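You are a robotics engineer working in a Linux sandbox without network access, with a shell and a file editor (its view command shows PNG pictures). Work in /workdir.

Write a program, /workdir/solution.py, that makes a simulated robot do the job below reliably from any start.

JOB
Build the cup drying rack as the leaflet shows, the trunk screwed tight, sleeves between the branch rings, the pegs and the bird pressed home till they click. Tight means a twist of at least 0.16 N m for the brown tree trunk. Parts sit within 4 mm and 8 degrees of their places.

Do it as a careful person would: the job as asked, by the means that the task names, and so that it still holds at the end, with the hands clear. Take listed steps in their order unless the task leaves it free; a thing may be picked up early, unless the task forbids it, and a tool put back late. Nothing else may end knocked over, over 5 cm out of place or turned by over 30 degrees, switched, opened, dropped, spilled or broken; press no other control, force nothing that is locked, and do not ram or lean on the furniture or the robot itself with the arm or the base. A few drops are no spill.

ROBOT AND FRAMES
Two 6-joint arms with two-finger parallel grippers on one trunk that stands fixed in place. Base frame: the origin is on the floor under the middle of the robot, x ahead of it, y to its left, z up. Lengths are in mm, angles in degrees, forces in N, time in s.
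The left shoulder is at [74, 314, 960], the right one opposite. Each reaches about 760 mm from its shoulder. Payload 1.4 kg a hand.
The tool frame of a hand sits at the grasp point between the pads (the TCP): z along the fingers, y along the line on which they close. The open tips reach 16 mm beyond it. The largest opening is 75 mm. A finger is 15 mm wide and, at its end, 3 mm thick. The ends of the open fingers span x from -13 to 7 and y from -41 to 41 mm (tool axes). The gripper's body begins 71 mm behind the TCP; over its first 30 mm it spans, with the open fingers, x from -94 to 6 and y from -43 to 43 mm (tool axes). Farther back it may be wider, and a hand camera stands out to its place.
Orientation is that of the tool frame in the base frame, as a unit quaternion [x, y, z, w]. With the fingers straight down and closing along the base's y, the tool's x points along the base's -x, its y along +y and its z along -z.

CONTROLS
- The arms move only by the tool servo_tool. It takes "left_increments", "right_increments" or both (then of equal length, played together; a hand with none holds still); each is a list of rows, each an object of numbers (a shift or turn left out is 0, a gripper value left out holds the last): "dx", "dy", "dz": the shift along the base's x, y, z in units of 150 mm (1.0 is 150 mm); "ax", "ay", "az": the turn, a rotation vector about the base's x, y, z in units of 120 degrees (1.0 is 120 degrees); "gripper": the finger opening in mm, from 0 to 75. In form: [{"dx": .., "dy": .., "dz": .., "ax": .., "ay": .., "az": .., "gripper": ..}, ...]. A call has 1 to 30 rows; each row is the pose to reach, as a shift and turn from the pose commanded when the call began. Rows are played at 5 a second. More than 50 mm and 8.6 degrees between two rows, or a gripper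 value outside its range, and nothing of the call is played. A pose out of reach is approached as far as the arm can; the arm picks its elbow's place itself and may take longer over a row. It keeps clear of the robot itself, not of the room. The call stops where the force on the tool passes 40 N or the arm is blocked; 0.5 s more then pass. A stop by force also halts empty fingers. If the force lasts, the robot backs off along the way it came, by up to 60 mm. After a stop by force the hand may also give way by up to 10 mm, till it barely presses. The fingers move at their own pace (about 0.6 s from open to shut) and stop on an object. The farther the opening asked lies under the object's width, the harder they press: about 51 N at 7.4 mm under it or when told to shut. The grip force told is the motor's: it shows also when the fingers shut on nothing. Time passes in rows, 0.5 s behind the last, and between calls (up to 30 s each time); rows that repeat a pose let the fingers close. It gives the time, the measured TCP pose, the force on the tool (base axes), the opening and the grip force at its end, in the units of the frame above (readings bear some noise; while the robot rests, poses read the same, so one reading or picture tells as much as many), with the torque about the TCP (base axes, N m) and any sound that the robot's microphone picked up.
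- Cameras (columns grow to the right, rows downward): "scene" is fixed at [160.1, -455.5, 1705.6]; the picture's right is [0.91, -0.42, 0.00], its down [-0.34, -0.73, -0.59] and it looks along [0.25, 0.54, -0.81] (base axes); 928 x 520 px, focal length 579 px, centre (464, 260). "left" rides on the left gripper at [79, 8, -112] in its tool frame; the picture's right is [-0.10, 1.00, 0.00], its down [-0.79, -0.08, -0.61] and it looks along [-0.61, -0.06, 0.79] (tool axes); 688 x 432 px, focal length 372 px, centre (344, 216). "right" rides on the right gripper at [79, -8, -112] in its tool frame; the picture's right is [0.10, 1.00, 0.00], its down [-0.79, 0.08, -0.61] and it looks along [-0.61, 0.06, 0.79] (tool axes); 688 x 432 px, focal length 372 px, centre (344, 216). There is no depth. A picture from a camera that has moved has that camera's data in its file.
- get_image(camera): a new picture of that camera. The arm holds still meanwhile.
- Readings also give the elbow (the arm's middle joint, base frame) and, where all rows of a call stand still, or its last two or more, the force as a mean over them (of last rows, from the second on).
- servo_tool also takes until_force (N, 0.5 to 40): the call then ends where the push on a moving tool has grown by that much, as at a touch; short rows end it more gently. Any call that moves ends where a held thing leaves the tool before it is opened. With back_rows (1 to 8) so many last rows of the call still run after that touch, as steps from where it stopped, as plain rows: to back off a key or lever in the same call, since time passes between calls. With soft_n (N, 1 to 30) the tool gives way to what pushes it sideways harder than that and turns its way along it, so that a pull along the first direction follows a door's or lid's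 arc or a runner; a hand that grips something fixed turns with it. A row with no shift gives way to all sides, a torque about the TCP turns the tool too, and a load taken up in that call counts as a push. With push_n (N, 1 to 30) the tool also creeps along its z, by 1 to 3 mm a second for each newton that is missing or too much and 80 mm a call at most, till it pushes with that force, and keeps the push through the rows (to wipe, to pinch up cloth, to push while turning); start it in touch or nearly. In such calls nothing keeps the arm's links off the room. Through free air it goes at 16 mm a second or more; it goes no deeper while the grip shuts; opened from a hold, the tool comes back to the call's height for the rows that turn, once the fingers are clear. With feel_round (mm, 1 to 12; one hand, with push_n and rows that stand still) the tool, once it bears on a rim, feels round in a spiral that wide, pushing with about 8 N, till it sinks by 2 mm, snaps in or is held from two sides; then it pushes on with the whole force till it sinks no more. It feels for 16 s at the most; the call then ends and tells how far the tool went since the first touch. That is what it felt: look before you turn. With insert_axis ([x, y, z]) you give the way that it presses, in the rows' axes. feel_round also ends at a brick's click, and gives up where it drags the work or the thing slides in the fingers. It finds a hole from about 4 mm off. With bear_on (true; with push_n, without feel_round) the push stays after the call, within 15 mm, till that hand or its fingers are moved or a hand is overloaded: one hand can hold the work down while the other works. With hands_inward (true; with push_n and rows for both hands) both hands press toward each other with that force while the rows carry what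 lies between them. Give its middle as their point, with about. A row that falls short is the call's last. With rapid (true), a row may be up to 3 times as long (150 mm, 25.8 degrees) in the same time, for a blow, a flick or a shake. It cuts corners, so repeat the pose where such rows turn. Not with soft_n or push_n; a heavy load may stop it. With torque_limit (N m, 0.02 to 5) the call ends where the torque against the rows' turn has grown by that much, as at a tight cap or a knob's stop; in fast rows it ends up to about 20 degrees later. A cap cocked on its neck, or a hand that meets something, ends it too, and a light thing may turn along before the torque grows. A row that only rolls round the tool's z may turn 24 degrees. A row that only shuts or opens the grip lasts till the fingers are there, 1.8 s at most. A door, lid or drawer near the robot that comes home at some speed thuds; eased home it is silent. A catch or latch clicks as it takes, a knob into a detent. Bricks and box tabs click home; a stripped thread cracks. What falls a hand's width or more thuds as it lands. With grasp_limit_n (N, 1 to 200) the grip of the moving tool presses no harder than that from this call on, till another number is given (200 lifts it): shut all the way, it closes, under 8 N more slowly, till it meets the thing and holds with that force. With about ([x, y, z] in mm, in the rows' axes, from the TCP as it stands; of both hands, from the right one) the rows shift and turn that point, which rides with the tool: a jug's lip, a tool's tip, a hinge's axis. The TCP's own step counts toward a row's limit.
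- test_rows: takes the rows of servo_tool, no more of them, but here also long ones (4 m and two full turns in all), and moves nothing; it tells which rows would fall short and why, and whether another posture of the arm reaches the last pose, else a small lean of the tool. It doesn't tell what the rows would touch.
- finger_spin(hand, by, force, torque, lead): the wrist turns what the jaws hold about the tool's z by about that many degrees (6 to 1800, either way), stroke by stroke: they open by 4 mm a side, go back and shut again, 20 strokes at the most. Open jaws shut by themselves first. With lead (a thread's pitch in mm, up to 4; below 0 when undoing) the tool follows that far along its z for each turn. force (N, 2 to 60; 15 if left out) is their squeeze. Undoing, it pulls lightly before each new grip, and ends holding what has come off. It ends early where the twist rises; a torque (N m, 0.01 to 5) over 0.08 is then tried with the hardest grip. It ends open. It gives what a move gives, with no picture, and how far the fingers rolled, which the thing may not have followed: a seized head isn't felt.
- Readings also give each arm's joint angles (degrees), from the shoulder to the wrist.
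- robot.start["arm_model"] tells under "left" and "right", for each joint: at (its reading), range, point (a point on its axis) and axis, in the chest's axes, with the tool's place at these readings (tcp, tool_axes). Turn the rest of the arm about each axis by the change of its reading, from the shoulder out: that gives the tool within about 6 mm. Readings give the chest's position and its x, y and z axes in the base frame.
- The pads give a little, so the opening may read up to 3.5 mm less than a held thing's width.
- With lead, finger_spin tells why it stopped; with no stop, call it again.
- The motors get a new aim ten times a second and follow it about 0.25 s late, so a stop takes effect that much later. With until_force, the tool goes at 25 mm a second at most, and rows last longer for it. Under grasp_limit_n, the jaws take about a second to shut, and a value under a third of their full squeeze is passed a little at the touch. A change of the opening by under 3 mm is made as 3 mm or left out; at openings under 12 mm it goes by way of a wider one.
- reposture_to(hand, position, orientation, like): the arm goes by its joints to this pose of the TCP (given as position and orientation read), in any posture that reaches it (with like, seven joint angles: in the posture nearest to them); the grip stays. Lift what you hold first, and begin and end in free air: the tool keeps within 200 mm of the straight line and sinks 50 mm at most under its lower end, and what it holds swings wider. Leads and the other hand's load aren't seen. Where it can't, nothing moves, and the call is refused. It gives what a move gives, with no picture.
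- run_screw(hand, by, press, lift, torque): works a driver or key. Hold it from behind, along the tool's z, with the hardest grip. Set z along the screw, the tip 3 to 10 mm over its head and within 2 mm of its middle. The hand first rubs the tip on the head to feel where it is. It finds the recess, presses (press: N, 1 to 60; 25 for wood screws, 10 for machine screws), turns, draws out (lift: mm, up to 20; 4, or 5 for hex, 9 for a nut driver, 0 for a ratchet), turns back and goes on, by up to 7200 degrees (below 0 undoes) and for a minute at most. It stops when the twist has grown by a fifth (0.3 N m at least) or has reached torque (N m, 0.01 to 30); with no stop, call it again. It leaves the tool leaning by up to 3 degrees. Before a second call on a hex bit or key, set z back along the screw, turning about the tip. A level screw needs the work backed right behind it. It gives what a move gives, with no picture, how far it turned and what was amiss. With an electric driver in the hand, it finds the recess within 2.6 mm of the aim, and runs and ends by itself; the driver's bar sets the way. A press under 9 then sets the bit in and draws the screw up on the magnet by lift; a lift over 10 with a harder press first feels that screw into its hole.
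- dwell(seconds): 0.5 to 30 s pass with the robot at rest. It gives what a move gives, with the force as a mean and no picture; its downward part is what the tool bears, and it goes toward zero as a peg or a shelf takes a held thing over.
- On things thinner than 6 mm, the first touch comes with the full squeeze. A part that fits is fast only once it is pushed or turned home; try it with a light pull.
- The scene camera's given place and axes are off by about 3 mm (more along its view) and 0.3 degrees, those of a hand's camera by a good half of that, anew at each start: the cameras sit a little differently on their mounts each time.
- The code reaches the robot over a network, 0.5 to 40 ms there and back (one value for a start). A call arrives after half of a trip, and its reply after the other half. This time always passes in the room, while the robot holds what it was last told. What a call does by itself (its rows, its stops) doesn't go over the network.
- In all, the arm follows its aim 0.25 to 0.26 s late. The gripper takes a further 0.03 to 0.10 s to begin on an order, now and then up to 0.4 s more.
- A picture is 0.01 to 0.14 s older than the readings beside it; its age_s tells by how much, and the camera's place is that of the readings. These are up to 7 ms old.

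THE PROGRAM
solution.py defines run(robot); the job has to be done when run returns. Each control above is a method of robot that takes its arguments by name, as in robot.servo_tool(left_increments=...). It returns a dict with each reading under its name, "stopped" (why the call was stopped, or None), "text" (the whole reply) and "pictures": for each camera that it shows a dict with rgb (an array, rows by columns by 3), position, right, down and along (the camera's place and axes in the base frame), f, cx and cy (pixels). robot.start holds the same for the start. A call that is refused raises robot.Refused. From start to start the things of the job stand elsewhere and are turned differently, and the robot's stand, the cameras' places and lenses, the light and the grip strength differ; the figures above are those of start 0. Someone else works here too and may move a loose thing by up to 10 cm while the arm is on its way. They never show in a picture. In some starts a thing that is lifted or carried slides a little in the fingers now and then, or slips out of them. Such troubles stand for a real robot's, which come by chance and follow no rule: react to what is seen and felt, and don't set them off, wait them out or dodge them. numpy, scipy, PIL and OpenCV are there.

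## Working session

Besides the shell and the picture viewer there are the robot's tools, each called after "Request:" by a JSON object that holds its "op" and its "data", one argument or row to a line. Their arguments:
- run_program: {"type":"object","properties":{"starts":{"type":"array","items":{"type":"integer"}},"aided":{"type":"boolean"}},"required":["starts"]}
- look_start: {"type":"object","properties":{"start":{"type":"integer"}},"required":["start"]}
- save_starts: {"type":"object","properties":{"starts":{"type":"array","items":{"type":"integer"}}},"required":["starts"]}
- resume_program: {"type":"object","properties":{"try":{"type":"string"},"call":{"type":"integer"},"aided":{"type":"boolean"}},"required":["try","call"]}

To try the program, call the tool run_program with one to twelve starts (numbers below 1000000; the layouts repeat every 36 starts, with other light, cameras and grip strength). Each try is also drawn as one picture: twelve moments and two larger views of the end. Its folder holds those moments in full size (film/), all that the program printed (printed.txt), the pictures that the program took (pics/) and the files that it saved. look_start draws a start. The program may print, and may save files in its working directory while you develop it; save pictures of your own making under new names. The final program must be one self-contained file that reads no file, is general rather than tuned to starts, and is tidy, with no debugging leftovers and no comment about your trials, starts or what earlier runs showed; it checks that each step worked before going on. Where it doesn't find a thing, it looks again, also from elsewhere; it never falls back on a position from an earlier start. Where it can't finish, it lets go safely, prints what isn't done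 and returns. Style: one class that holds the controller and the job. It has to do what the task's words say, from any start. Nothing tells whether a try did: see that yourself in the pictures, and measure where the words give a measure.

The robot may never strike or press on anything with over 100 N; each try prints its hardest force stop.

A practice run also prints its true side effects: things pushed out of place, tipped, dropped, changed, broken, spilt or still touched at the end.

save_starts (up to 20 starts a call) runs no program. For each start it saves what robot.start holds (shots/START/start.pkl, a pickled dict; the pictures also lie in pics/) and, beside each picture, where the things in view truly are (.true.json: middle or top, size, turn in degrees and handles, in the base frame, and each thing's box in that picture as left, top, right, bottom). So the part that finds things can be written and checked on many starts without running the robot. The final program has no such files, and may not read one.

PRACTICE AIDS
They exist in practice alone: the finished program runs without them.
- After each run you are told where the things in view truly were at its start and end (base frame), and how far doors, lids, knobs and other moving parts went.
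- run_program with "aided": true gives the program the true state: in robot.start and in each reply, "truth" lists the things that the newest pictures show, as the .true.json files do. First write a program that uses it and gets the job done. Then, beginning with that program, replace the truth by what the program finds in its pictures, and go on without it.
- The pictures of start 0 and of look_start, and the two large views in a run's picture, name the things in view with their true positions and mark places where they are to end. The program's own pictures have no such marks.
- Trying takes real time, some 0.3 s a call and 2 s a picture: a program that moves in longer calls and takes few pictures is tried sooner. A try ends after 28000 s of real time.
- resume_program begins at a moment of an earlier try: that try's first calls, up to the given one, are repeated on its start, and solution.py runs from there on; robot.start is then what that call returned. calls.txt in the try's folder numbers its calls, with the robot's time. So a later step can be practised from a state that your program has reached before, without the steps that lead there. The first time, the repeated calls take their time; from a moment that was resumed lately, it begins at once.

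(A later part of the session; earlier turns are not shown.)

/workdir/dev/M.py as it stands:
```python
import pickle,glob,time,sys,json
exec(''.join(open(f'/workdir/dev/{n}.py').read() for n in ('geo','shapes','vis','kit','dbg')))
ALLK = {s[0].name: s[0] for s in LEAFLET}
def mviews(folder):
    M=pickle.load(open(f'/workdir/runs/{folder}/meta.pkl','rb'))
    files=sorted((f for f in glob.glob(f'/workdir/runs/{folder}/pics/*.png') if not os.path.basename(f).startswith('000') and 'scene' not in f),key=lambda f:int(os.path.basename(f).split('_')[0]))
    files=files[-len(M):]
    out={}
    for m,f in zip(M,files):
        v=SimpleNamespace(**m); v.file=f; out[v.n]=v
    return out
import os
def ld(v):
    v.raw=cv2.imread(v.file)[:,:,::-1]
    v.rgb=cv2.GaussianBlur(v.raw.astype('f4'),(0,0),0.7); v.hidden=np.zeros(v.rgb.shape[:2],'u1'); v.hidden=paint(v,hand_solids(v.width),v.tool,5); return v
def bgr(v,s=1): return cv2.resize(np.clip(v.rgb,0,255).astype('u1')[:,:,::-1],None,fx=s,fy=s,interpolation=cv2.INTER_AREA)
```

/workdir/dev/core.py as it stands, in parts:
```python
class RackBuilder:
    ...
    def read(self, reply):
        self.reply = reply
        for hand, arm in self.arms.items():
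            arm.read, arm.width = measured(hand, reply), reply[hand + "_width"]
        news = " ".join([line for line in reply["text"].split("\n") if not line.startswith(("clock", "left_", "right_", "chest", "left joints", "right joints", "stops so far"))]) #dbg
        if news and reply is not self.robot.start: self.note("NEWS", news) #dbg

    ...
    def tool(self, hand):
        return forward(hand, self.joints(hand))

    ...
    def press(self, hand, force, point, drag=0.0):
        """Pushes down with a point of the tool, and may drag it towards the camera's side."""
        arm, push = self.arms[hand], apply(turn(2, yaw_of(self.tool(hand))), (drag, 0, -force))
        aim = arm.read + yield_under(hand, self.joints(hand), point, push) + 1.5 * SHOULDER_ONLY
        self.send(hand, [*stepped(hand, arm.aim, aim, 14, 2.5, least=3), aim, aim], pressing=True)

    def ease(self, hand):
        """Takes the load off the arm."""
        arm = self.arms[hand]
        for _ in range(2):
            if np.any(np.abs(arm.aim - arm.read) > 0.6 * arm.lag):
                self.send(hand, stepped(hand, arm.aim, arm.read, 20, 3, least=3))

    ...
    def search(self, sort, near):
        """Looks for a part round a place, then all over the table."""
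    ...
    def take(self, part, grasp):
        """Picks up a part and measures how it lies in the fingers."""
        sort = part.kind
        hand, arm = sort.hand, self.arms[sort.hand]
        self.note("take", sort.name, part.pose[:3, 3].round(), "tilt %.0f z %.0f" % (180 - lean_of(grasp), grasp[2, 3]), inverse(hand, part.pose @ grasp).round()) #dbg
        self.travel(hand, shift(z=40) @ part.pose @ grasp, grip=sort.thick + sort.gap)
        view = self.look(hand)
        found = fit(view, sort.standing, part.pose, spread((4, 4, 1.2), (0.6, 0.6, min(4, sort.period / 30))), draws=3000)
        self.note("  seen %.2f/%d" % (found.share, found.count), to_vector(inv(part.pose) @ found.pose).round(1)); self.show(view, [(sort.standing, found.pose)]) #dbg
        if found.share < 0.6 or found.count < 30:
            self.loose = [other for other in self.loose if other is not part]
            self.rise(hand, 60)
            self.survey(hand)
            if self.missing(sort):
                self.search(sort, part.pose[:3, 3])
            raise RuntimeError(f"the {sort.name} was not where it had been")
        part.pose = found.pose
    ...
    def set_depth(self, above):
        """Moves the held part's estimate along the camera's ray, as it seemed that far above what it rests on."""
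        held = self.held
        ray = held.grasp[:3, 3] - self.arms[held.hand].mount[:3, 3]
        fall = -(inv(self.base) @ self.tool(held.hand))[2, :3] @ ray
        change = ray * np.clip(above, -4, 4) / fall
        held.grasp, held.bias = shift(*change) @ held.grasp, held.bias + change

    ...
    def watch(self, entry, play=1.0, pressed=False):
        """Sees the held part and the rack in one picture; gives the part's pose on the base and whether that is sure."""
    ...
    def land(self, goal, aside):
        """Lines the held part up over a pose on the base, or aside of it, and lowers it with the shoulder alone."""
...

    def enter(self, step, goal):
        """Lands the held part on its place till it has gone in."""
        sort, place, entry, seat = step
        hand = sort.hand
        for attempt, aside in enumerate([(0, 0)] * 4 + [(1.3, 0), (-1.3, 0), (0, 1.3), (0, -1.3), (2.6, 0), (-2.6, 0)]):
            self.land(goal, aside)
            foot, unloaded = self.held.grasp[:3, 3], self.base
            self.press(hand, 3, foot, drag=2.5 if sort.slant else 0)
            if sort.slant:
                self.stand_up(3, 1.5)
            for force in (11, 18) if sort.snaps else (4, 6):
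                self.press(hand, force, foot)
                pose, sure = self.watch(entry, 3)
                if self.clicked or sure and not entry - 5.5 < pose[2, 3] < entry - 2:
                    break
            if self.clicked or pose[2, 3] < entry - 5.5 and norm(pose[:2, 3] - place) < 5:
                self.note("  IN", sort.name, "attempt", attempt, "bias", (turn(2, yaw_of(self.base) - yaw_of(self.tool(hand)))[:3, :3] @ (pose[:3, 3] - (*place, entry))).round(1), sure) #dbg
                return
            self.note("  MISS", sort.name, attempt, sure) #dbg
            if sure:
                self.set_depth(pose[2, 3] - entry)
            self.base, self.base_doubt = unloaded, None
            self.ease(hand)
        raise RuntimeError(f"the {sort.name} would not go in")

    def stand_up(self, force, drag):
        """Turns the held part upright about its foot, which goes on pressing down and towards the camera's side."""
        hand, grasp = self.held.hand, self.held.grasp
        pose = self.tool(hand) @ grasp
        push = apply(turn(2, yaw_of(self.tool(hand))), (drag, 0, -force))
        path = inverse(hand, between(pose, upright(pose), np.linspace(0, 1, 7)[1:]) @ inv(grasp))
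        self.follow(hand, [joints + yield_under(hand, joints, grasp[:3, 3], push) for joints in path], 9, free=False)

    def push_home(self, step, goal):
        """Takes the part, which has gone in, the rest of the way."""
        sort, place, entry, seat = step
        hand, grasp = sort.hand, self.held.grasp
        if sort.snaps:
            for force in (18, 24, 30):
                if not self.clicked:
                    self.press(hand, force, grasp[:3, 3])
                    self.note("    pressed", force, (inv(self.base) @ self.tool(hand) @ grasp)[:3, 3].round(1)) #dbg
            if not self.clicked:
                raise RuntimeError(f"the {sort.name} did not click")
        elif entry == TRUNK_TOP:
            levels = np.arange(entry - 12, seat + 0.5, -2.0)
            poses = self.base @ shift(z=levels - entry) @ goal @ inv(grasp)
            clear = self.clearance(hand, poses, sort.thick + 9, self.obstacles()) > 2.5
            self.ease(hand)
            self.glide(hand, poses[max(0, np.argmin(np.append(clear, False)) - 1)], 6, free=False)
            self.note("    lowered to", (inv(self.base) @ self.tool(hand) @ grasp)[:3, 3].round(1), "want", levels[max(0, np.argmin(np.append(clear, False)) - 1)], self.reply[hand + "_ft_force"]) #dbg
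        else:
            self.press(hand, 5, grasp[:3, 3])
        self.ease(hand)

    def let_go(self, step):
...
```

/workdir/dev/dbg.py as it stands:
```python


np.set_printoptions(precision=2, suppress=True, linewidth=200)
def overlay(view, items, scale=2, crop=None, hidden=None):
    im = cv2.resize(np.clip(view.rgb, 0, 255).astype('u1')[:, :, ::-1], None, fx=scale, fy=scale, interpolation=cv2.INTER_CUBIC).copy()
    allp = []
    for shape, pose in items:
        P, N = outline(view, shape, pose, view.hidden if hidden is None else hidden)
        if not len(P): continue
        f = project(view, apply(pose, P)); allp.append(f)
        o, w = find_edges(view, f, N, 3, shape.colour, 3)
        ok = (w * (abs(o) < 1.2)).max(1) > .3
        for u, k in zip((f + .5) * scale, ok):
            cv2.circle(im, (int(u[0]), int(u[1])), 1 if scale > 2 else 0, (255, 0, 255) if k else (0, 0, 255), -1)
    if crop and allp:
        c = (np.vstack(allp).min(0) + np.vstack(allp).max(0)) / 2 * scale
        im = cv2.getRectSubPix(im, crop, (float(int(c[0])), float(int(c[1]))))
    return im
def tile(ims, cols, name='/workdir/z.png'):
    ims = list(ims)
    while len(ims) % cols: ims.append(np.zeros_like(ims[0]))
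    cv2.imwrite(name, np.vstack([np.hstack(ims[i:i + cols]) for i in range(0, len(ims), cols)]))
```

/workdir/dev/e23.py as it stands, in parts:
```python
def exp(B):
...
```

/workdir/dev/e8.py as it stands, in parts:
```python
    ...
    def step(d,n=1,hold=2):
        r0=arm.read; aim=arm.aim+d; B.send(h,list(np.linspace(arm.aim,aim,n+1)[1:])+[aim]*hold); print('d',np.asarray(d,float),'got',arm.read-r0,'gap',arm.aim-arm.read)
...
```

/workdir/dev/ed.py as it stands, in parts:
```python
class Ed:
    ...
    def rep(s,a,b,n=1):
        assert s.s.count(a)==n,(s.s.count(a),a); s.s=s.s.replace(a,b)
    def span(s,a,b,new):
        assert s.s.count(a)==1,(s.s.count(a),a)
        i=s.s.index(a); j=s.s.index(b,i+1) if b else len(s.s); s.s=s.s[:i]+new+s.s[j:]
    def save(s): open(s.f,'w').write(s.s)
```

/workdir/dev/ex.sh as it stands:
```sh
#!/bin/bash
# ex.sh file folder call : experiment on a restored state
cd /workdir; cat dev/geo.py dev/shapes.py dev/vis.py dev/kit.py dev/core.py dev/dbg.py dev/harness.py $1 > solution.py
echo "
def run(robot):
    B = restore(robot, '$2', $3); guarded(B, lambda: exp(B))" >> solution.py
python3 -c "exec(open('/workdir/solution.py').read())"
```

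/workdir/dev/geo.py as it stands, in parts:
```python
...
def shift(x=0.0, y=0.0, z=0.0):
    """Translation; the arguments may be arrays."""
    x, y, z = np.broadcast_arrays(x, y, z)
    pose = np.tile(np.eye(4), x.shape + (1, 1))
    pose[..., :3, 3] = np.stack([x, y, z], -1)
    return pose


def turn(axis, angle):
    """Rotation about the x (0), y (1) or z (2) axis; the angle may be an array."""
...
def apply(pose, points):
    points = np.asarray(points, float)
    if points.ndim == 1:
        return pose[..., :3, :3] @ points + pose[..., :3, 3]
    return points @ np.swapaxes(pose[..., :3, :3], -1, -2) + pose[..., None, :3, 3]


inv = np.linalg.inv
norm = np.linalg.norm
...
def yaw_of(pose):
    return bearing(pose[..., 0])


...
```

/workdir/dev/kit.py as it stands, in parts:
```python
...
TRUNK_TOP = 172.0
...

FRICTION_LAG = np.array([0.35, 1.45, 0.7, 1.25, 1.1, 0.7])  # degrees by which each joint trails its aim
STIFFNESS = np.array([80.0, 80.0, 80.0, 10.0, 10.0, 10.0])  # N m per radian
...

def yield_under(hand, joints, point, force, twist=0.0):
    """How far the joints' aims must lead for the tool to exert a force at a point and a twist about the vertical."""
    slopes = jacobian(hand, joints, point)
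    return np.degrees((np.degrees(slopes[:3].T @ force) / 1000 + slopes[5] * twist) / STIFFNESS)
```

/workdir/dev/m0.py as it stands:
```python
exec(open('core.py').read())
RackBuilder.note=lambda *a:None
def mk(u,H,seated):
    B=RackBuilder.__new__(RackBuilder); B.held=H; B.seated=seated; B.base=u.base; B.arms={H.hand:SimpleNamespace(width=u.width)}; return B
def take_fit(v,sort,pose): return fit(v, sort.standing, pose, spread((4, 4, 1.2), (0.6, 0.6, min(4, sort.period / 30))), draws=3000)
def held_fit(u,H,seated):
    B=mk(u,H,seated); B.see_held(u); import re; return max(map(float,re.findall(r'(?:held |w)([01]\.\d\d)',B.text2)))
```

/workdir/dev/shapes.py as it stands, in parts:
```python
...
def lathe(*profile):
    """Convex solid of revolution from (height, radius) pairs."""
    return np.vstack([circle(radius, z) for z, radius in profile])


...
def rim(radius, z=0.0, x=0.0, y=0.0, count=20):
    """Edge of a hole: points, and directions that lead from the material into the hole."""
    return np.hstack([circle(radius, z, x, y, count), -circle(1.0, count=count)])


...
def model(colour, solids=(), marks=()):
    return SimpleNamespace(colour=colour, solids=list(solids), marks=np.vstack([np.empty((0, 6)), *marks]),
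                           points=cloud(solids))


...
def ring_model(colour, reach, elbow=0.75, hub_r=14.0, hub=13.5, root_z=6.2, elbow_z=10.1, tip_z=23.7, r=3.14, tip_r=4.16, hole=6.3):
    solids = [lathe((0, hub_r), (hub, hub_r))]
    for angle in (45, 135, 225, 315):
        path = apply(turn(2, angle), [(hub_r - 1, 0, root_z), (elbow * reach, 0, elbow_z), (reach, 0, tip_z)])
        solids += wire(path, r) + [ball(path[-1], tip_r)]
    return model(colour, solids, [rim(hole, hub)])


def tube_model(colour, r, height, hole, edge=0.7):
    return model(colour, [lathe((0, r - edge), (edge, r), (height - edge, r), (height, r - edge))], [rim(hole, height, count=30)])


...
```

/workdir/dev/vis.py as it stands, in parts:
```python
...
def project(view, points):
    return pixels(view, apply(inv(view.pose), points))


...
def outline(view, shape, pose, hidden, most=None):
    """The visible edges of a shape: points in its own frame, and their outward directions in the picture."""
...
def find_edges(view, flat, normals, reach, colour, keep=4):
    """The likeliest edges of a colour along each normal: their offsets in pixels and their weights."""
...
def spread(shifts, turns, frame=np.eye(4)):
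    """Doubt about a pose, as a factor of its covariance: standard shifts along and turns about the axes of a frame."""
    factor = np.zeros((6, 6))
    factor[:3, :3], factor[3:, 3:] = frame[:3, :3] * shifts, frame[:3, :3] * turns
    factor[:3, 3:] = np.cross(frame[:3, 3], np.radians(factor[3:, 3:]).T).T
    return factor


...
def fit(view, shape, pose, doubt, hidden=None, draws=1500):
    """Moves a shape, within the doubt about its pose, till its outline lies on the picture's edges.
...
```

```bash
cd /workdir; grep -E "RES|NEWS" runs/044_start50/log.txt | sed 's/  */ /g; s/\[ /[/g' | cut -c1-420
```

```text
 453 RES sweep2 (-3, 0) [-2.4 -0.1 -1.3] [-2.3 -0.5 -1.1] (0.8, -2.0, -1.3) (1.1, -1.6, -1.5) (1.4, -1.6, -1.3) (1.7, -1.4, -1.3) (2.0, -1.2, -1.4) (2.3, -0.9, -1.5) (2.6, -0.3, -1.4) (2.9, 1.4, -2.2) (2.9, 1.6, -2.1) (3.2, 2.1, -2.1) (3.5, 2.6, -2.1) (3.8, 3.2, -2.0) [4. -0.1 -4.5]
 454 RES now [-0.1 -0.2 -4.1] slid [2.1 2. -0.7 1.2 -0.4 -0.4]
 457 RES base moved [1.1 -1. 0.7 -0.1 -0.1 0.3]
 483 RES sweep2 (-5, 0.8) [-3.9 0.2 -1.8] [-3.9 0.6 -1.8] (0.8, -3.5, -1.9) (1.1, -3.5, -1.9) (1.4, -3.3, -1.9) (1.7, -3.0, -2.1) (2.0, -2.7, -2.2) (2.3, -2.4, -2.1) (2.6, -1.8, -2.4) (2.9, -0.6, -2.5) (2.9, -0.4, -2.3) (3.2, 0.2, -2.4) (3.5, 0.8, -2.8) (3.8, 1.2, -2.8) [-1.4 0.2 -2.6]
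 484 RES now [-1.9 0.6 -1.2] slid [-0.6 -0.2 -0.2 -0.3 0.5 0.1]
 487 RES base moved [0.8 -1.1 0.8 -0.1 -0.1 0.1]
 510 RES sweep3 (-3, -0.8) [-0.8 -0.7 -3.7] [-0.6 -0.1 -4. ] (0.8, -0.4, -4.9) (1.1, -0.1, -5.1) (1.4, -0.0, -5.2) (1.7, 0.3, -5.2) (2.0, 0.6, -5.3) (2.3, 1.1, -5.4) (2.6, 2.3, -5.9) (2.6, 2.4, -5.9) (2.9, 2.8, -6.1) (3.2, 3.3, -6.1) (3.5, 3.6, -6.2) (3.8, 4.0, -6.5) [0.9 0.6 -7.5]
 511 RES now [-0. -0.2 -6.2] slid [-0.5 0.2 -0. 0.2 0.5 -0. ]
 514 RES base moved [-0.4 -1.2 0.7 -0.1 -0. -0.1]
 539 RES back2 (4, 0) [5.5 0.3 -2. ] [5.3 0.9 -1.8] (0.8, 4.8, -1.6) (1.1, 4.6, -1.8) (1.4, 4.4, -1.7) (1.7, -2.3, -1.7) (1.7, -2.1, -2.5) (2.0, -2.3, -2.6) (2.3, -2.7, -2.4) (2.6, -2.8, -2.5) (2.9, -3.0, -2.4) (3.2, -3.2, -2.3) (3.5, -3.2, -2.4) (3.8, -3.4, -2.3) [-1.3 0.9 -4.9]
 540 RES now [-0.3 -0.1 -3.3] slid [-1.6 -0.8 0.3 -0.5 0.6 0.1]
 543 RES base moved [-0.9 -1.2 0.7 -0.1 -0. -0.2]
 550 NEWS the left tool went since the first touch: [0.3, -0.4, 0.0]
 550 RES feel (-2, 1) [-1.3 1.2 -1.5] [-13.1 0.8 -1.2]
 551 RES now [-11.8 -0. -1.7] slid [-1.5 -0.8 -1.5 -0.7 1.1 0.2]
 553 RES base moved [-0.8 -0.4 1. -0.1 0. -0. ]
 567 NEWS the left tool went since the first touch: [-0.7, -1.4, -6.3] heard: snap stopped in row 5 (left hand): it sank and bears again, or is held from two sides; the commanded pose is now the measured one
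 567 RES feel (3, 0) [5.7 0.1 -2.7] [-2.7 0.2 -12. ]
 568 RES now [-4.1 -0.2 -11.3] slid [1.4 0.9 0.1 0.7 -0.5 -0.3]
 570 RES base moved [-4.2 5.8 3.5 0.3 -1.1 3.5]
```

```bash
cd /workdir; sed -i "s/for name, aside in .*/for name, aside in (('sweep1', (-3, 0)), ('back1', (4, 0)), ('back2', (5, 0.5)), ('sweep0', (-3, 0)), ('back0', (4, 0)), ('back2', (4, -0.6)), ('sweep2', (-4, 0.5)), ('back3', (4, 0)), ('back1', (4, 3)), ('back1', (6, 0)), ('feel', (3, 0)), ('feel', (-2, 0))):/" dev/e23.py; dev/ex.sh dev/e23.py 042_start50 450
```

```text
(no output)
```

Request:
{"op": "resume_program", "data": {
  "try": "042_start50",
  "call": 450,
  "aided": true
}}

```text
start 50: the program ran to its end; ended at 1268 s after 322 calls; force stops 0; side effects: dryer hoop is still touched; picture: runs/045_start50/film.png
truly, at the start (base frame, mm): green rack base middle [459.0, 124.0, 763.0], turned 105.0 degrees; white plate hoop middle [406.0, 460.0, 784.0], turned -90.0 degrees; white plate hoop middle [406.0, 420.0, 784.0], turned -90.0 degrees; white plate hoop middle [406.0, 380.0, 784.0], turned -90.0 degrees; white plate hoop middle [406.0, 340.0, 784.0], turned -90.0 degrees; blue spoon holder middle [367.0, -96.0, 775.0], turned 89.0 degrees; large green branch ring middle [562.0, -115.0, 762.0], turned 89.0 degrees; brown trunk sleeve middle [412.0, -202.0, 759.0], turned 89.0 degrees; medium orange branch ring middle [460.0, -108.0, 762.0], turned 89.0 degrees; brown trunk sleeve middle [411.0, -257.0, 759.0], turned 89.0 degrees; small pink branch ring middle [477.0, -209.0, 762.0], turned -144.0 degrees; short yellow peg middle [526.0, 475.0, 780.0], turned 90.0 degrees; short yellow peg middle [526.0, 425.0, 780.0], turned 90.0 degrees; short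 yellow peg middle [526.0, 375.0, 780.0], turned 90.0 degrees; short yellow peg middle [526.0, 325.0, 780.0], turned 90.0 degrees; tall teal peg middle [576.0, 475.0, 803.0], turned 90.0 degrees
truly, at the end (base frame, mm): green rack base middle [411.0, 119.0, 763.0], turned 57.0 degrees; white plate hoop middle [406.0, 460.0, 784.0], turned -90.0 degrees; white plate hoop middle [406.0, 420.0, 784.0], turned -90.0 degrees; white plate hoop middle [406.0, 380.0, 784.0], turned -90.0 degrees; white plate hoop middle [392.0, 94.0, 804.0], turned -124.0 degrees; blue spoon holder middle [367.0, -96.0, 775.0], turned 89.0 degrees; large green branch ring middle [561.0, -115.0, 762.0], turned 89.0 degrees; brown trunk sleeve middle [412.0, -202.0, 759.0], turned 89.0 degrees; medium orange branch ring middle [460.0, -108.0, 762.0], turned 89.0 degrees; brown trunk sleeve middle [411.0, -257.0, 759.0], turned 89.0 degrees; small pink branch ring middle [477.0, -209.0, 762.0], turned -144.0 degrees; short yellow peg middle [398.0, 211.0, 784.0], turned 62.0 degrees; short yellow peg middle [465.0, 167.0, 784.0], turned 58.0 degrees; short yellow peg middle [499.0, 145.0, 784.0], turned 59.0 degrees; short yellow peg middle [432.0, 189.0, 784.0], turned 42.0 degrees; tall teal peg middle [421.0, 246.0, 807.0], turned 59.0 degrees
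seated 9 calls 772 real 653
```

```bash
cd /workdir; grep -E "RES|NEWS" runs/045_start50/log.txt | sed 's/  */ /g; s/\[ /[/g' | cut -c1-420
```

```text
 486 RES sweep1 (-3, 0) [0.3 -0.3 -4.9] [0.4 -0.7 -5.3] (0.8, 1.1, -5.7) (1.1, 2.0, -6.0) (1.1, 1.9, -6.0) (1.4, 2.9, -6.0) (1.4, 2.9, -6.1) (1.7, 3.1, -6.2) (2.0, 3.4, -6.2) (2.3, 3.8, -6.7) (2.6, 3.9, -6.8) (2.9, 4.0, -6.8) (3.2, 4.2, -7.0) (3.5, 4.1, -7.0) (3.8, 4.3, -7.2) [1.2 -0.3 -13.9]
 487 RES now [-0.9 0.3 -12.4] slid [-0.3 -1.4 0.7 -0.9 0.5 0.1]
 490 RES base moved [0.2 -0. 1.6 -0.2 -0.2 0.1]
 511 RES back1 (4, 0) [5.7 0.4 -3. ] [5.3 -0.7 -3. ] (0.8, 4.7, -2.8) (1.1, 1.8, -3.1) (1.1, 1.5, -3.0) (1.4, 1.3, -3.1) (1.7, -2.1, -3.4) (1.7, -2.3, -3.5) (2.0, -2.3, -3.6) (2.3, -2.5, -3.6) (2.6, -2.4, -3.7) (2.9, -2.6, -3.8) (3.2, -2.8, -3.8) (3.5, -3.0, -3.6) (3.8, -3.2, -3.6) [0.3 -1.4 -12.3]
 512 RES now [-0.8 0.3 -11.1] slid [-0.4 -1.3 -0.1 -0.9 0.3 0.1]
 515 RES base moved [1.1 -0.4 0.8 -0.2 -0.1 0.1]
 537 RES back2 (5, 0.5) [7. 0.5 -3.3] [6.8 -0.2 -3.2] (0.8, 6.5, -3.4) (1.1, 6.3, -3.3) (1.4, 5.1, -3.2) (1.4, 5.0, -3.2) (1.7, 4.7, -3.2) (2.0, 4.2, -3.1) (2.3, 3.6, -3.1) (2.6, 3.3, -3.0) (2.9, 1.2, -3.1) (2.9, 0.4, -3.0) (3.2, -3.9, -3.3) (3.2, -4.2, -3.4) (3.5, -4.2, -3.6) (3.8, -4.3, -3.6) [-0.8 -2. -11.3]
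 538 RES now [-1.7 0.4 -9.3] slid [-0.2 -0.8 0.7 -0.6 0.4 0.3]
 541 RES base moved [1.9 -0.9 0.8 -0.1 -0.1 0.2]
 563 RES sweep0 (-3, 0) [-2.8 0.2 -1.1] [-3.1 -0.7 -0.7] (0.8, -2.5, -0.7) (1.1, -1.8, -0.7) (1.4, -1.6, -0.7) (1.7, -0.9, -0.7) (2.0, 0.1, -0.7) (2.0, 3.9, -0.4) (2.0, 4.1, -0.4) (2.3, 4.2, -0.6) (2.6, 4.5, -0.6) (2.9, 4.6, -0.7) (3.2, 4.8, -0.6) (3.5, 4.9, -0.5) (3.8, 5.1, -0.6) [1.3 -1.9 -9.1]
 564 RES now [-1. 0.6 -9.8] slid [-0.7 -1.7 -2. -0.5 0.4 -0.1]
 567 RES base moved [2.1 -0.1 0.7 -0. -0.1 0.1]
 593 RES back0 (4, 0) [6.5 0.3 -2.5] [6.5 -0.6 -2.2] (0.8, 5.6, -2.1) (0.8, 5.4, -2.1) (1.1, -0.0, -2.3) (1.1, -2.3, -2.6) (1.1, -2.3, -2.7) (1.4, -2.4, -2.7) (1.7, -2.6, -2.7) (2.0, -2.8, -2.7) (2.3, -2.9, -2.6) (2.6, -3.0, -2.6) (2.9, -3.1, -2.7) (3.2, -3.4, -2.6) (3.5, -3.6, -2.4) (3.8, -3.8, -2.4) [0. -2. -11.]
 594 RES now [-1.6 0.7 -10.6] slid [-0.7 -1.4 -0.6 -0.6 0.5 -0. ]
 597 RES base moved [1.9 -0.3 1.1 -0.1 -0.1 0. ]
 616 RES back2 (4, -0.6) [4.8 -1.2 -2.5] [4.5 -2.1 -2.6] (0.8, 4.2, -2.5) (1.1, 3.7, -2.5) (1.4, -2.9, -2.8) (1.4, -3.2, -2.8) (1.7, -3.6, -2.8) (2.0, -4.0, -2.7) (2.3, -4.3, -2.8) (2.6, -5.7, -2.6) (2.6, -6.5, -2.5) (2.9, -7.6, -2.5) [-6.3 -2.9 -3.5]
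 617 RES now [-6.3 -0.9 -2. ] slid [-0.3 0. -0.4 0.2 0.3 -0.1]
 620 RES base moved [2. -0.8 0.9 -0.2 -0.2 0.2]
 643 RES sweep2 (-4, 0.5) [-2.2 0.8 -2.6] [-2.2 0.1 -2.6] (0.8, -2.4, -2.5) (1.1, -1.7, -2.5) (1.4, -0.9, -2.7) (1.4, -0.9, -2.7) (1.7, -0.0, -2.7) (1.7, -0.1, -2.6) (2.0, 0.5, -2.4) (2.3, 4.2, -3.1) (2.3, 4.4, -3.3) (2.6, 4.5, -3.3) (2.9, 4.7, -3.5) (3.2, 4.8, -3.6) (3.5, 4.7, -3.6) (3.8, 4.9, -3.7) [1.7 -1.4 -13.1]
 644 RES now [-1.7 0.4 -11.2] slid [-0. -2.5 0.9 -1.5 0.3 0.5]
 647 RES base moved [2. -0.1 1.2 0. -0.2 -0.1]
 668 RES back3 (4, 0) [5.2 -0.8 -2.7] [5.2 -1.4 -2.9] (0.8, 4.7, -2.9) (1.1, 4.5, -2.9) (1.4, -2.0, -3.2) (1.4, -2.2, -3.4) (1.7, -2.2, -3.7) (2.0, -2.4, -3.9) (2.3, -2.5, -4.0) (2.6, -2.5, -4.1) (2.9, -2.7, -4.1) (3.2, -2.8, -4.2) (3.5, -3.0, -4.3) (3.8, -3.2, -4.3) [-0. -2. -11.8]
 669 RES now [-1.4 -0. -11.2] slid [-0.5 -1.4 -0.6 -0.7 0.4 0.2]
 672 RES base moved [1.8 -0.7 0.9 -0.2 -0.1 0.2]
 693 RES back1 (4, 3) [6.9 4. -2.2] [6.8 3.3 -2. ] (0.8, 6.1, -1.9) (1.1, 0.6, -2.4) (1.1, 0.2, -2.4) (1.4, -0.1, -2.3) (1.7, -0.1, -2.3) (2.0, -0.7, -2.2) (2.3, -1.7, -2.1) (2.3, -2.2, -2.0) (2.6, -3.2, -2.0) (2.6, -3.9, -2.0) (2.9, -5.5, -1.7) [-4.1 2.6 -2.8]
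 694 RES now [-4.3 3.5 -1.5] slid [-0.2 0.1 -0.2 0.2 0.2 -0.1]
 697 RES base moved [0.9 -0.8 1.4 -0.4 -0.1 0.2]
 719 RES back1 (6, 0) [6.9 0.2 -2.2] [6.6 -0. -2.1] (0.8, 6.2, -2.1) (1.1, 2.3, -2.3) (1.1, -2.1, -2.8) (1.1, -1.8, -3.6) (1.4, -1.9, -3.7) (1.7, -2.0, -3.7) (2.0, -2.2, -3.7) (2.3, -2.3, -3.8) (2.6, -2.5, -3.8) (2.9, -2.7, -3.8) (3.2, -2.9, -3.9) (3.5, -3.0, -3.9) (3.8, -3.2, -3.8) [-0.2 -0. -12.8]
 720 RES now [-2.5 0.6 -13. ] slid [-0.6 -2.2 -0.9 -1.1 0.5 0.3]
 723 RES base moved [-0.1 -0.4 1.3 -0.2 -0.1 0.1]
 733 NEWS the left tool went since the first touch: [1.3, 0.4, -1.9]
 733 RES feel (3, 0) [3.9 -0.3 -2.4] [-3.3 0.3 -4.6]
 734 RES now [-0.6 0.5 -3.8] slid [-0.6 3.6 -0.7 3. 0.5 0.1]
 736 RES base moved [0. 0.5 0.3 0.1 -0.2 -0.2]
 769 NEWS the left tool went since the first touch: [0.6, -1.3, -12.5] stopped in row 5 (left hand): it sank and bears again, or is held from two sides; the commanded pose is now the measured one
 769 RES feel (-2, 0) [0.8 0.1 -3.2] [-1.3 -0.1 -14.7]
 770 RES now [-4.6 0.6 -15.3] slid [-0.2 -2.7 -1.1 -1.8 0.1 0.3]
 772 RES base moved [0.7 0. 0.9 -0.1 -0.2 0. ]
```

```bash
cd /workdir/dev; python3 - <<'E'
exec(open('ed.py').read())
e=Ed('core.py')
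e.span('''    def enter(self, step, goal):''','''    def stand_up(self''','''    def sweep(self, start):
        """Drags the foot of a part, which has landed that far short of its place, lightly across; gives whether it caught."""
        hand, foot = self.held.hand, self.held.grasp[:3, 3]
        first = apply(self.tool(hand), foot)
        for drag in np.arange(1.0, 2.9, 0.3):
            self.press(hand, 1, foot, -np.sign(start) * drag)
            moved = norm((apply(self.tool(hand), foot) - first)[:2])
            self.trace.append(round(float(moved), 1)) #dbg
            if moved > abs(start) + 9:
                return False
        return True

    def sinks(self, step):
        """Presses on a part that has landed; gives whether it has gone in. A part that snaps is pressed home."""
        sort, place, entry, seat = step
        held = self.held
        grasp, prior, foot = held.grasp, held.prior, held.grasp[:3, 3]
        for force in (11, 18, 23) if sort.snaps else (6, 9):
            self.press(held.hand, force, foot)
            if self.clicked:
                return True
            if force in (18, 23):
                continue
            pose, sure = self.watch(entry, 3, pressed=True)
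            # The height by the grasp as it was is the surer one: a part in a hole is hard to see.
            heights = np.array([pose[2, 3], (pose @ inv(held.grasp) @ grasp)[2, 3]]) - entry
            if not sort.snaps and heights.max() < -4.5 and norm(pose[:2, 3] - place) < 5:
                return True
            if sure and heights.min() > -1.2:
                break
        if sure and held.prior is prior and abs(heights[0]) < 3.5:
            self.set_depth(heights[0])
        return False

    def enter(self, step, goal):
        """Lands the held part on its place till it has gone in."""
        sort, hand = step[0], step[0].hand
        for aside in LANDINGS:
            aside = np.array(aside) * (0.4 if sort.slant else 1)
            self.land(goal, aside)
            unloaded, caught = self.base, True
            self.trace = [] #dbg
            if sort.slant:
                self.press(hand, 3, self.held.grasp[:3, 3], drag=2.5)
                self.stand_up(3, 1.5)
            elif aside[0]:
                caught = self.sweep(aside[0])
            else:
                self.press(hand, 3, self.held.grasp[:3, 3])
            caught = caught and self.sinks(step)
            self.note("  IN" if caught else "  MISS", sort.name, "attempt", aside, self.trace) #dbg
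            self.base, self.base_doubt = unloaded, None
            if caught:
                return
            self.ease(hand)
        raise RuntimeError(f"the {sort.name} would not go in")

''')
e.span('''        if sort.snaps:
            for force in (18, 24, 30):''','''            levels = np.arange''','''        if entry == TRUNK_TOP and not sort.snaps:
''')
e.rep('''        else:
            self.press(hand, 5, grasp[:3, 3])
        self.ease(hand)''','''        elif not sort.snaps:
            self.press(hand, 6, grasp[:3, 3])
        self.ease(hand)''')
e.save()
e=Ed('kit.py')
e.rep('''FRICTION_LAG =''','''# Where a part is landed, try after try: that far towards the camera and to the side of its place.
LANDINGS = [(0, 0), (3.5, 0), (-3.5, 0), (0, 0), (3.5, 1), (3.5, -1), (-3.5, 1), (-3.5, -1), (5.5, 0), (-5.5, 0)]

FRICTION_LAG =''')
e.save()
E
cat ed.py; sed -n '/def push_home/,/def let_go/p' core.py; cat st.py
```

```text
class Ed:
    def __init__(s,f): s.f='/workdir/dev/'+f; s.s=open(s.f).read()
    def rep(s,a,b,n=1):
        assert s.s.count(a)==n,(s.s.count(a),a); s.s=s.s.replace(a,b)
    def span(s,a,b,new):
        assert s.s.count(a)==1,(s.s.count(a),a)
        i=s.s.index(a); j=s.s.index(b,i+1) if b else len(s.s); s.s=s.s[:i]+new+s.s[j:]
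    def save(s): open(s.f,'w').write(s.s)
    def push_home(self, step, goal):
        """Takes the part, which has gone in, the rest of the way."""
        sort, place, entry, seat = step
        hand, grasp = sort.hand, self.held.grasp
        if entry == TRUNK_TOP and not sort.snaps:
            levels = np.arange(entry - 12, seat + 0.5, -2.0)
            poses = self.base @ shift(z=levels - entry) @ goal @ inv(grasp)
            clear = self.clearance(hand, poses, sort.thick + 9, self.obstacles()) > 2.5
            self.ease(hand)
            self.glide(hand, poses[max(0, np.argmin(np.append(clear, False)) - 1)], 6, free=False)
            self.note("    lowered to", (inv(self.base) @ self.tool(hand) @ grasp)[:3, 3].round(1), "want", levels[max(0, np.argmin(np.append(clear, False)) - 1)], self.reply[hand + "_ft_force"]) #dbg
        elif not sort.snaps:
            self.press(hand, 6, grasp[:3, 3])
        self.ease(hand)

    def let_go(self, step):
import sys,glob,re,numpy as np,collections
np.set_printoptions(precision=1,suppress=True,linewidth=200)
D=collections.defaultdict(list); C=collections.defaultdict(list)
for pat in sys.argv[1:]:
  for f in glob.glob(f'/workdir/runs/{pat}_start*/log.txt'):
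    for l in open(f):
        m=re.search(r' IN (.*) attempt (\d+) bias \[(.*)\]',l)
        if m: D[m[1]].append([int(m[2]),*map(float,m[3].split())])
        m=re.search(r' CHECK (\D*) ([\d.]+)/(\d+) \[(.*?)\] lean (\S+) yaw (\S+)',l)
        if m: C[m[1]].append([float(m[2]),*map(float,m[4].split()),float(m[5]),float(m[6])])
for k,v in D.items():
    v=np.array(v); print('%-12s n=%3d first %3d att %.2f max %d bias'%(k,len(v),(v[:,0]==0).sum(),v[:,0].mean(),v[:,0].max()),np.median(v[:,1:],0),'sd',v[:,1:].std(0),end=' ')
    if k in C: c=np.array(C[k]); print('| check share %.2f min %.2f z %.1f..%.1f lean<%.1f'%(c[:,0].mean(),c[:,0].min(),c[:,3].min(),c[:,3].max(),c[:,4].max()),end='')
    print()
```

```bash
cd /workdir/dev; python3 - <<'E'
exec(open('ed.py').read())
e=Ed('core.py')
e.rep('''        found = fit(view, sort.standing, part.pose, spread((4, 4, 1.2), (0.6, 0.6, min(4, sort.period / 30))), draws=3000)
''','''        found = see_standing(view, sort, part.pose)
''')
e.save()
e=Ed('kit.py')
e.rep('''def yield_under(''','''def see_standing(view, sort, pose):
    """The fit of a part that stands near a pose. It may lean in its hole in the tray, or be farther off than thought."""
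    spin = min(4, sort.period / 30)
    best = fit(view, sort.standing, pose, spread((4, 4, 1.2), (0.6, 0.6, spin)), draws=3000)
    for start, doubt in ((best.pose, spread((2, 2, 1.2), (0.6, 0.6, spin))), (pose, spread((6, 6, 2.5), (0.6, 0.6, 2 * spin))),
                         (best.pose, spread((3, 3, 1.2), (3, 3, spin)))):
        if best.score < 0.9:
            found = fit(view, sort.standing, start, doubt, draws=4000)
            found = fit(view, sort.standing, found.pose, spread((1.5, 1.5, 1.2), (0.6, 0.6, spin)))
            best = found if found.score > best.score + 0.06 else best
    return best


def yield_under(''')
e.save()
E
cat > m1.py <<'E'
exec(open('m0.py').read())
take_fit=see_standing
E
time python3 b2.py m0.py hoop,teal,yellow,bird,sleeve; cp b2out.pkl b2out0.pkl; time python3 b2.py m1.py hoop,teal,yellow,bird,sleeve
```

```text
bird 15 take share [0.88 0.89 0.95] held [0.88 0.91 0.94] t 0.5
hoop 88 take share [0.65 0.72 0.81] held [0.78 0.85 0.91] t 1.4
   err x mean 1.03 sd 0.80 |x| [0.3 0.7 1.1 2.3] y sd 0.40 worst [('162:425', np.float64(3.9), 2), ('164:438', np.float64(3.6), 1), ('239:520', np.float64(2.9), 1), ('258:448', np.float64(-2.8), 1), ('145:398', np.float64(2.3), 1), ('164:410', np.float64(2.2), 0)]
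sleeve 42 take share [0.63 0.78 0.81] held [0.73 0.77 0.92] t 0.9
teal peg 87 take share [0.69 0.9  0.98] held [0.87 0.94 0.97] t 0.4
   err x mean 0.73 sd 0.72 |x| [0.4 0.8 1.2 1.7] y sd 0.28 worst [('269:335', np.float64(2.2), 1), ('138:309', np.float64(2.0), 0), ('155:343', np.float64(-2.0), 1), ('152:286', np.float64(1.8), 0), ('245:323', np.float64(1.8), 0), ('245:350', np.float64(1.7), 0)]
yellow peg 90 take share [0.93 0.98 0.99] held [0.85 0.92 0.96] t 0.3
   err x mean 0.43 sd 0.62 |x| [0.3 0.7 0.9 1.4] y sd 0.12 worst [('253:259', np.float64(-2.5), 1), ('169:160', np.float64(2.0), 0), ('269:200', np.float64(1.8), 0), ('169:190', np.float64(1.8), 0), ('269:168', np.float64(1.5), 0), ('269:230', np.float64(1.4), 1)]
bird 15 take share [0.88 0.89 0.95] held [0.88 0.91 0.94] t 0.6
hoop 88 take share [0.69 0.74 0.81] held [0.78 0.85 0.91] t 2.1
   err x mean 1.21 sd 0.93 |x| [0.4 0.8 1.2 3. ] y sd 0.37 worst [('145:371', np.float64(5.0), 0), ('268:517', np.float64(4.4), 1), ('151:491', np.float64(4.2), 0), ('162:425', np.float64(3.9), 2), ('164:438', np.float64(3.6), 1), ('239:520', np.float64(2.5), 1)]
sleeve 42 take share [0.75 0.88 0.95] held [0.73 0.77 0.88] t 1.4
teal peg 87 take share [0.88 0.94 0.98] held [0.87 0.94 0.97] t 0.5
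   err x mean 0.73 sd 0.73 |x| [0.4 0.8 1.1 1.7] y sd 0.28 worst [('269:335', np.float64(2.2), 1), ('138:309', np.float64(2.0), 0), ('155:343', np.float64(-2.0), 1), ('152:286', np.float64(1.8), 0), ('245:323', np.float64(1.8), 0), ('245:350', np.float64(1.7), 0)]
yellow peg 90 take share [0.93 0.98 0.99] held [0.85 0.92 0.96] t 0.3
   err x mean 0.43 sd 0.62 |x| [0.3 0.7 0.9 1.4] y sd 0.12 worst [('253:259', np.float64(-2.5), 1), ('169:160', np.float64(2.0), 0), ('269:200', np.float64(1.8), 0), ('169:190', np.float64(1.8), 0), ('269:168', np.float64(1.5), 0), ('269:230', np.float64(1.4), 1)]
real	2m5.779s
user	4m5.713s
sys	0m2.780s

real	2m47.335s
user	5m27.926s
sys	0m3.156s
```

```bash
cd /workdir/dev; cat > b4.py <<'E'
exec(open('M.py').read())
sel,O=pickle.load(open(sys.argv[1],'rb')); ims=[]; K=[k for n,k in ALLK.items() if n.startswith(sys.argv[2])][0]
L=[(r,o) for r,o in zip(sel,O) if r.kind==K.name][int(sys.argv[3])::int(sys.argv[4])][:int(sys.argv[5])]; s=int(sys.argv[6]); size=(int(sys.argv[7]),int(sys.argv[8]))
for r,o in L:
    for v,item in ((r.take,(K.standing,o[7])),(r.held[-1],(K.shape,r.held[-1].tool@o[8]))):
        im=overlay(ld(v),[item],s,size); cv2.putText(im,'%s'%(o[1]),(3,15),0,.5,(0,0,0),2); ims.append(im)
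tile(ims,int(sys.argv[9]))
E
python3 b4.py b2out0.pkl sleeve 0 7 6 4 380 400 4
```

```text
(no output)
```

View /workdir/z.png

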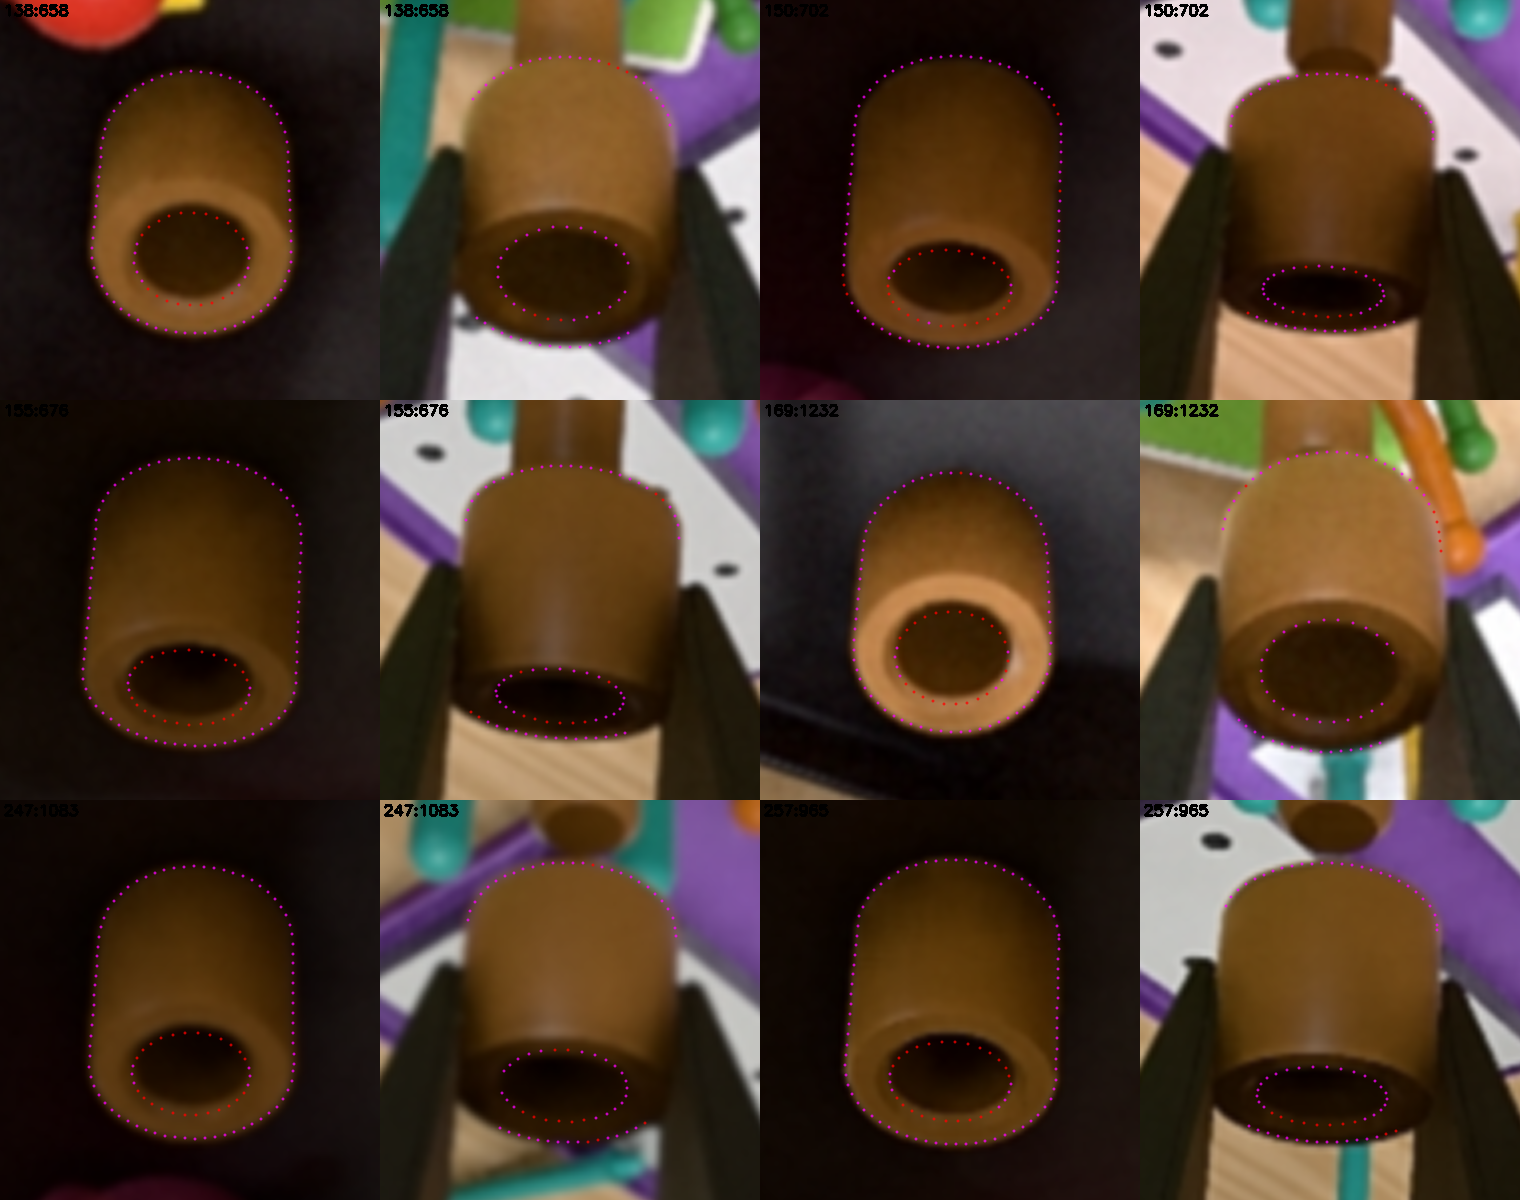

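```bash
cd /workdir/dev; cat > b5.py <<'E'
exec(open('M.py').read())
from multiprocessing import Pool
sel,O=pickle.load(open('b2out0.pkl','rb'))
L=[(ld(r.take),o[7]) for r,o in zip(sel,O) if r.kind=='sleeve'][::3]
def one(p):
    dz,hole,r,h,edge=p
    m=model('brown',[lathe((0,r-edge),(edge,r),(h-edge,r),(h,r-edge))],[rim(hole,h-dz,count=30)])
    F=[fit(v,m,pose,spread((1.5,1.5,1.2),(.3,.3,1))) for v,pose in L]
    res=[]
    for (v,pose),f in zip(L,F):
        P,N=outline(v,m,f.pose,v.hidden); o,w=find_edges(v,project(v,apply(f.pose,P))+f.swell*N,N,3,'brown',3)
        res.append((w*np.exp(-.5*(o/.7)**2)).max(1).mean())
    return p,np.mean([f.share for f in F]).round(3),np.mean(res).round(3),np.mean([f.pose[2,3] for f in F]).round(1),np.mean([f.swell for f in F]).round(2)
for x in Pool(2).map(one,[(dz,hole,11,20,e) for dz in (1,1.4,1.8) for hole in (6.1,6.4) for e in (.7,1.2)]+[(1.4,6.3,r,h,1) for r,h in ((11,19.5),(11,20.5),(10.8,20),(11.2,20))]): print(*x)
E
python3 b5.py
```

```text
(1, 6.1, 11, 20, 0.7) 0.945 0.766 749.7 0.03
(1, 6.1, 11, 20, 1.2) 0.94 0.697 750.4 0.17
(1, 6.4, 11, 20, 0.7) 0.969 0.784 749.1 0.21
(1, 6.4, 11, 20, 1.2) 0.961 0.712 749.8 0.36
(1.4, 6.1, 11, 20, 0.7) 0.969 0.775 750.1 -0.05
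(1.4, 6.1, 11, 20, 1.2) 0.957 0.717 750.8 0.09
(1.4, 6.4, 11, 20, 0.7) 0.979 0.788 749.4 0.15
(1.4, 6.4, 11, 20, 1.2) 0.975 0.729 750.2 0.29
(1.8, 6.1, 11, 20, 0.7) 0.961 0.741 750.2 -0.07
(1.8, 6.1, 11, 20, 1.2) 0.953 0.697 750.9 0.06
(1.8, 6.4, 11, 20, 0.7) 0.955 0.75 749.7 0.1
(1.8, 6.4, 11, 20, 1.2) 0.946 0.708 750.3 0.24
(1.4, 6.3, 11, 19.5, 1) 0.956 0.707 750.8 0.22
(1.4, 6.3, 11, 20.5, 1) 0.972 0.787 749.3 0.12
(1.4, 6.3, 10.8, 20, 1) 0.969 0.768 750.7 0.37
(1.4, 6.3, 11.2, 20, 1) 0.979 0.745 749.5 -0.03
```

```bash
cd /workdir/dev; sed -i 's/for x in Pool(2).map(one,.*/for x in Pool(2).map(one,[(dz,hole,11,20,e) for dz in (1.1,1.3) for hole in (6.3,6.5) for e in (.1,.4)]): print(*x)/' b5.py; python3 b5.py
cat > b6.py <<'E'
exec(open('M.py').read())
from multiprocessing import Pool
import re
def takes(name):
    L=[]
    for F in sorted(glob.glob('/workdir/runs/042_start*')):
        F=os.path.basename(F); V=mviews(F); lines=open(f'/workdir/runs/{F}/log.txt').read().split('\n')
        for i,a in enumerate(lines):
            if ' lifted' in a:
                t=[b for b in lines[:i] if ' take ' in b][-1]
                if 'take '+name in t:
                    n=int([b for b in lines[:i] if ' seen ' in b][-1].split()[0]); u=V[int(a.split()[0])]
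                    p=np.array([float(x) for x in re.search(r'\[(.*?)\]',t)[1].split()])
                    v=ld(V[n]); q=shift(*p)@turn(2,yaw_of(u.tool@u.grasp)); K=ALLK[name]
                    f=fit(v,K.standing,q,spread((4,4,1.2),(.6,.6,3)),draws=3000)
                    if f.share>.6: L.append((v,f.pose))
    return L
def rate(m,L):
    F=[fit(v,m,pose,spread((1.5,1.5,1.2),(.3,.3,1))) for v,pose in L]; res=[]
    for (v,pose),f in zip(L,F):
        P,N=outline(v,m,f.pose,v.hidden); o,w=find_edges(v,project(v,apply(f.pose,P))+f.swell*N,N,3,m.colour,3)
        res.append((w*np.exp(-.5*(o/.7)**2)).max(1).mean())
    return np.mean([f.share for f in F]).round(3),np.mean(res).round(3),np.mean([f.pose[2,3] for f in F]).round(1),np.mean([f.swell for f in F]).round(2)
E
cat > b7.py <<'E'
exec(open('b6.py').read())
L=takes('orange ring'); print(len(L))
for dz in (0,.7,1.3):
  for hole in (6.3,6.6):
    m=ring_model('orange',39.4); m.marks=rim(hole,13.5-dz); print(dz,hole,*rate(m,L))
L=takes('holder'); print(len(L))
for dz in (0,.7,1.3):
  for hole in (17,17.5):
    m=tube_model("blue", 20, 52, 17); m.marks=rim(hole,52-dz,count=30); print(dz,hole,*rate(m,L))
E
python3 b7.py;  python3 b4.py b2out0.pkl hoop 3 15 6 3 190 800 8
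```

```text
(1.1, 6.3, 11, 20, 0.1) 0.981 0.738 748.5 -0.06
(1.1, 6.3, 11, 20, 0.4) 0.979 0.78 748.9 0.04
(1.1, 6.5, 11, 20, 0.1) 0.981 0.747 748.0 0.09
(1.1, 6.5, 11, 20, 0.4) 0.982 0.787 748.5 0.18
(1.3, 6.3, 11, 20, 0.1) 0.98 0.732 748.6 -0.09
(1.3, 6.3, 11, 20, 0.4) 0.981 0.779 749.1 0.01
(1.3, 6.5, 11, 20, 0.1) 0.976 0.738 748.1 0.06
(1.3, 6.5, 11, 20, 0.4) 0.982 0.783 748.6 0.15
12
0 6.3 0.974 0.801 748.2 -0.05
0 6.6 0.974 0.797 748.1 -0.02
0.7 6.3 0.948 0.782 748.2 -0.04
0.7 6.6 0.949 0.781 748.1 -0.04
1.3 6.3 0.928 0.775 748.1 -0.03
1.3 6.6 0.928 0.775 748.1 -0.04
12
0 17 0.984 0.836 748.9 0.38
0 17.5 0.983 0.842 748.0 0.75
0.7 17 0.983 0.821 749.1 0.31
0.7 17.5 0.978 0.818 748.3 0.64
1.3 17 0.931 0.784 749.1 0.33
1.3 17.5 0.914 0.782 748.9 0.41
```

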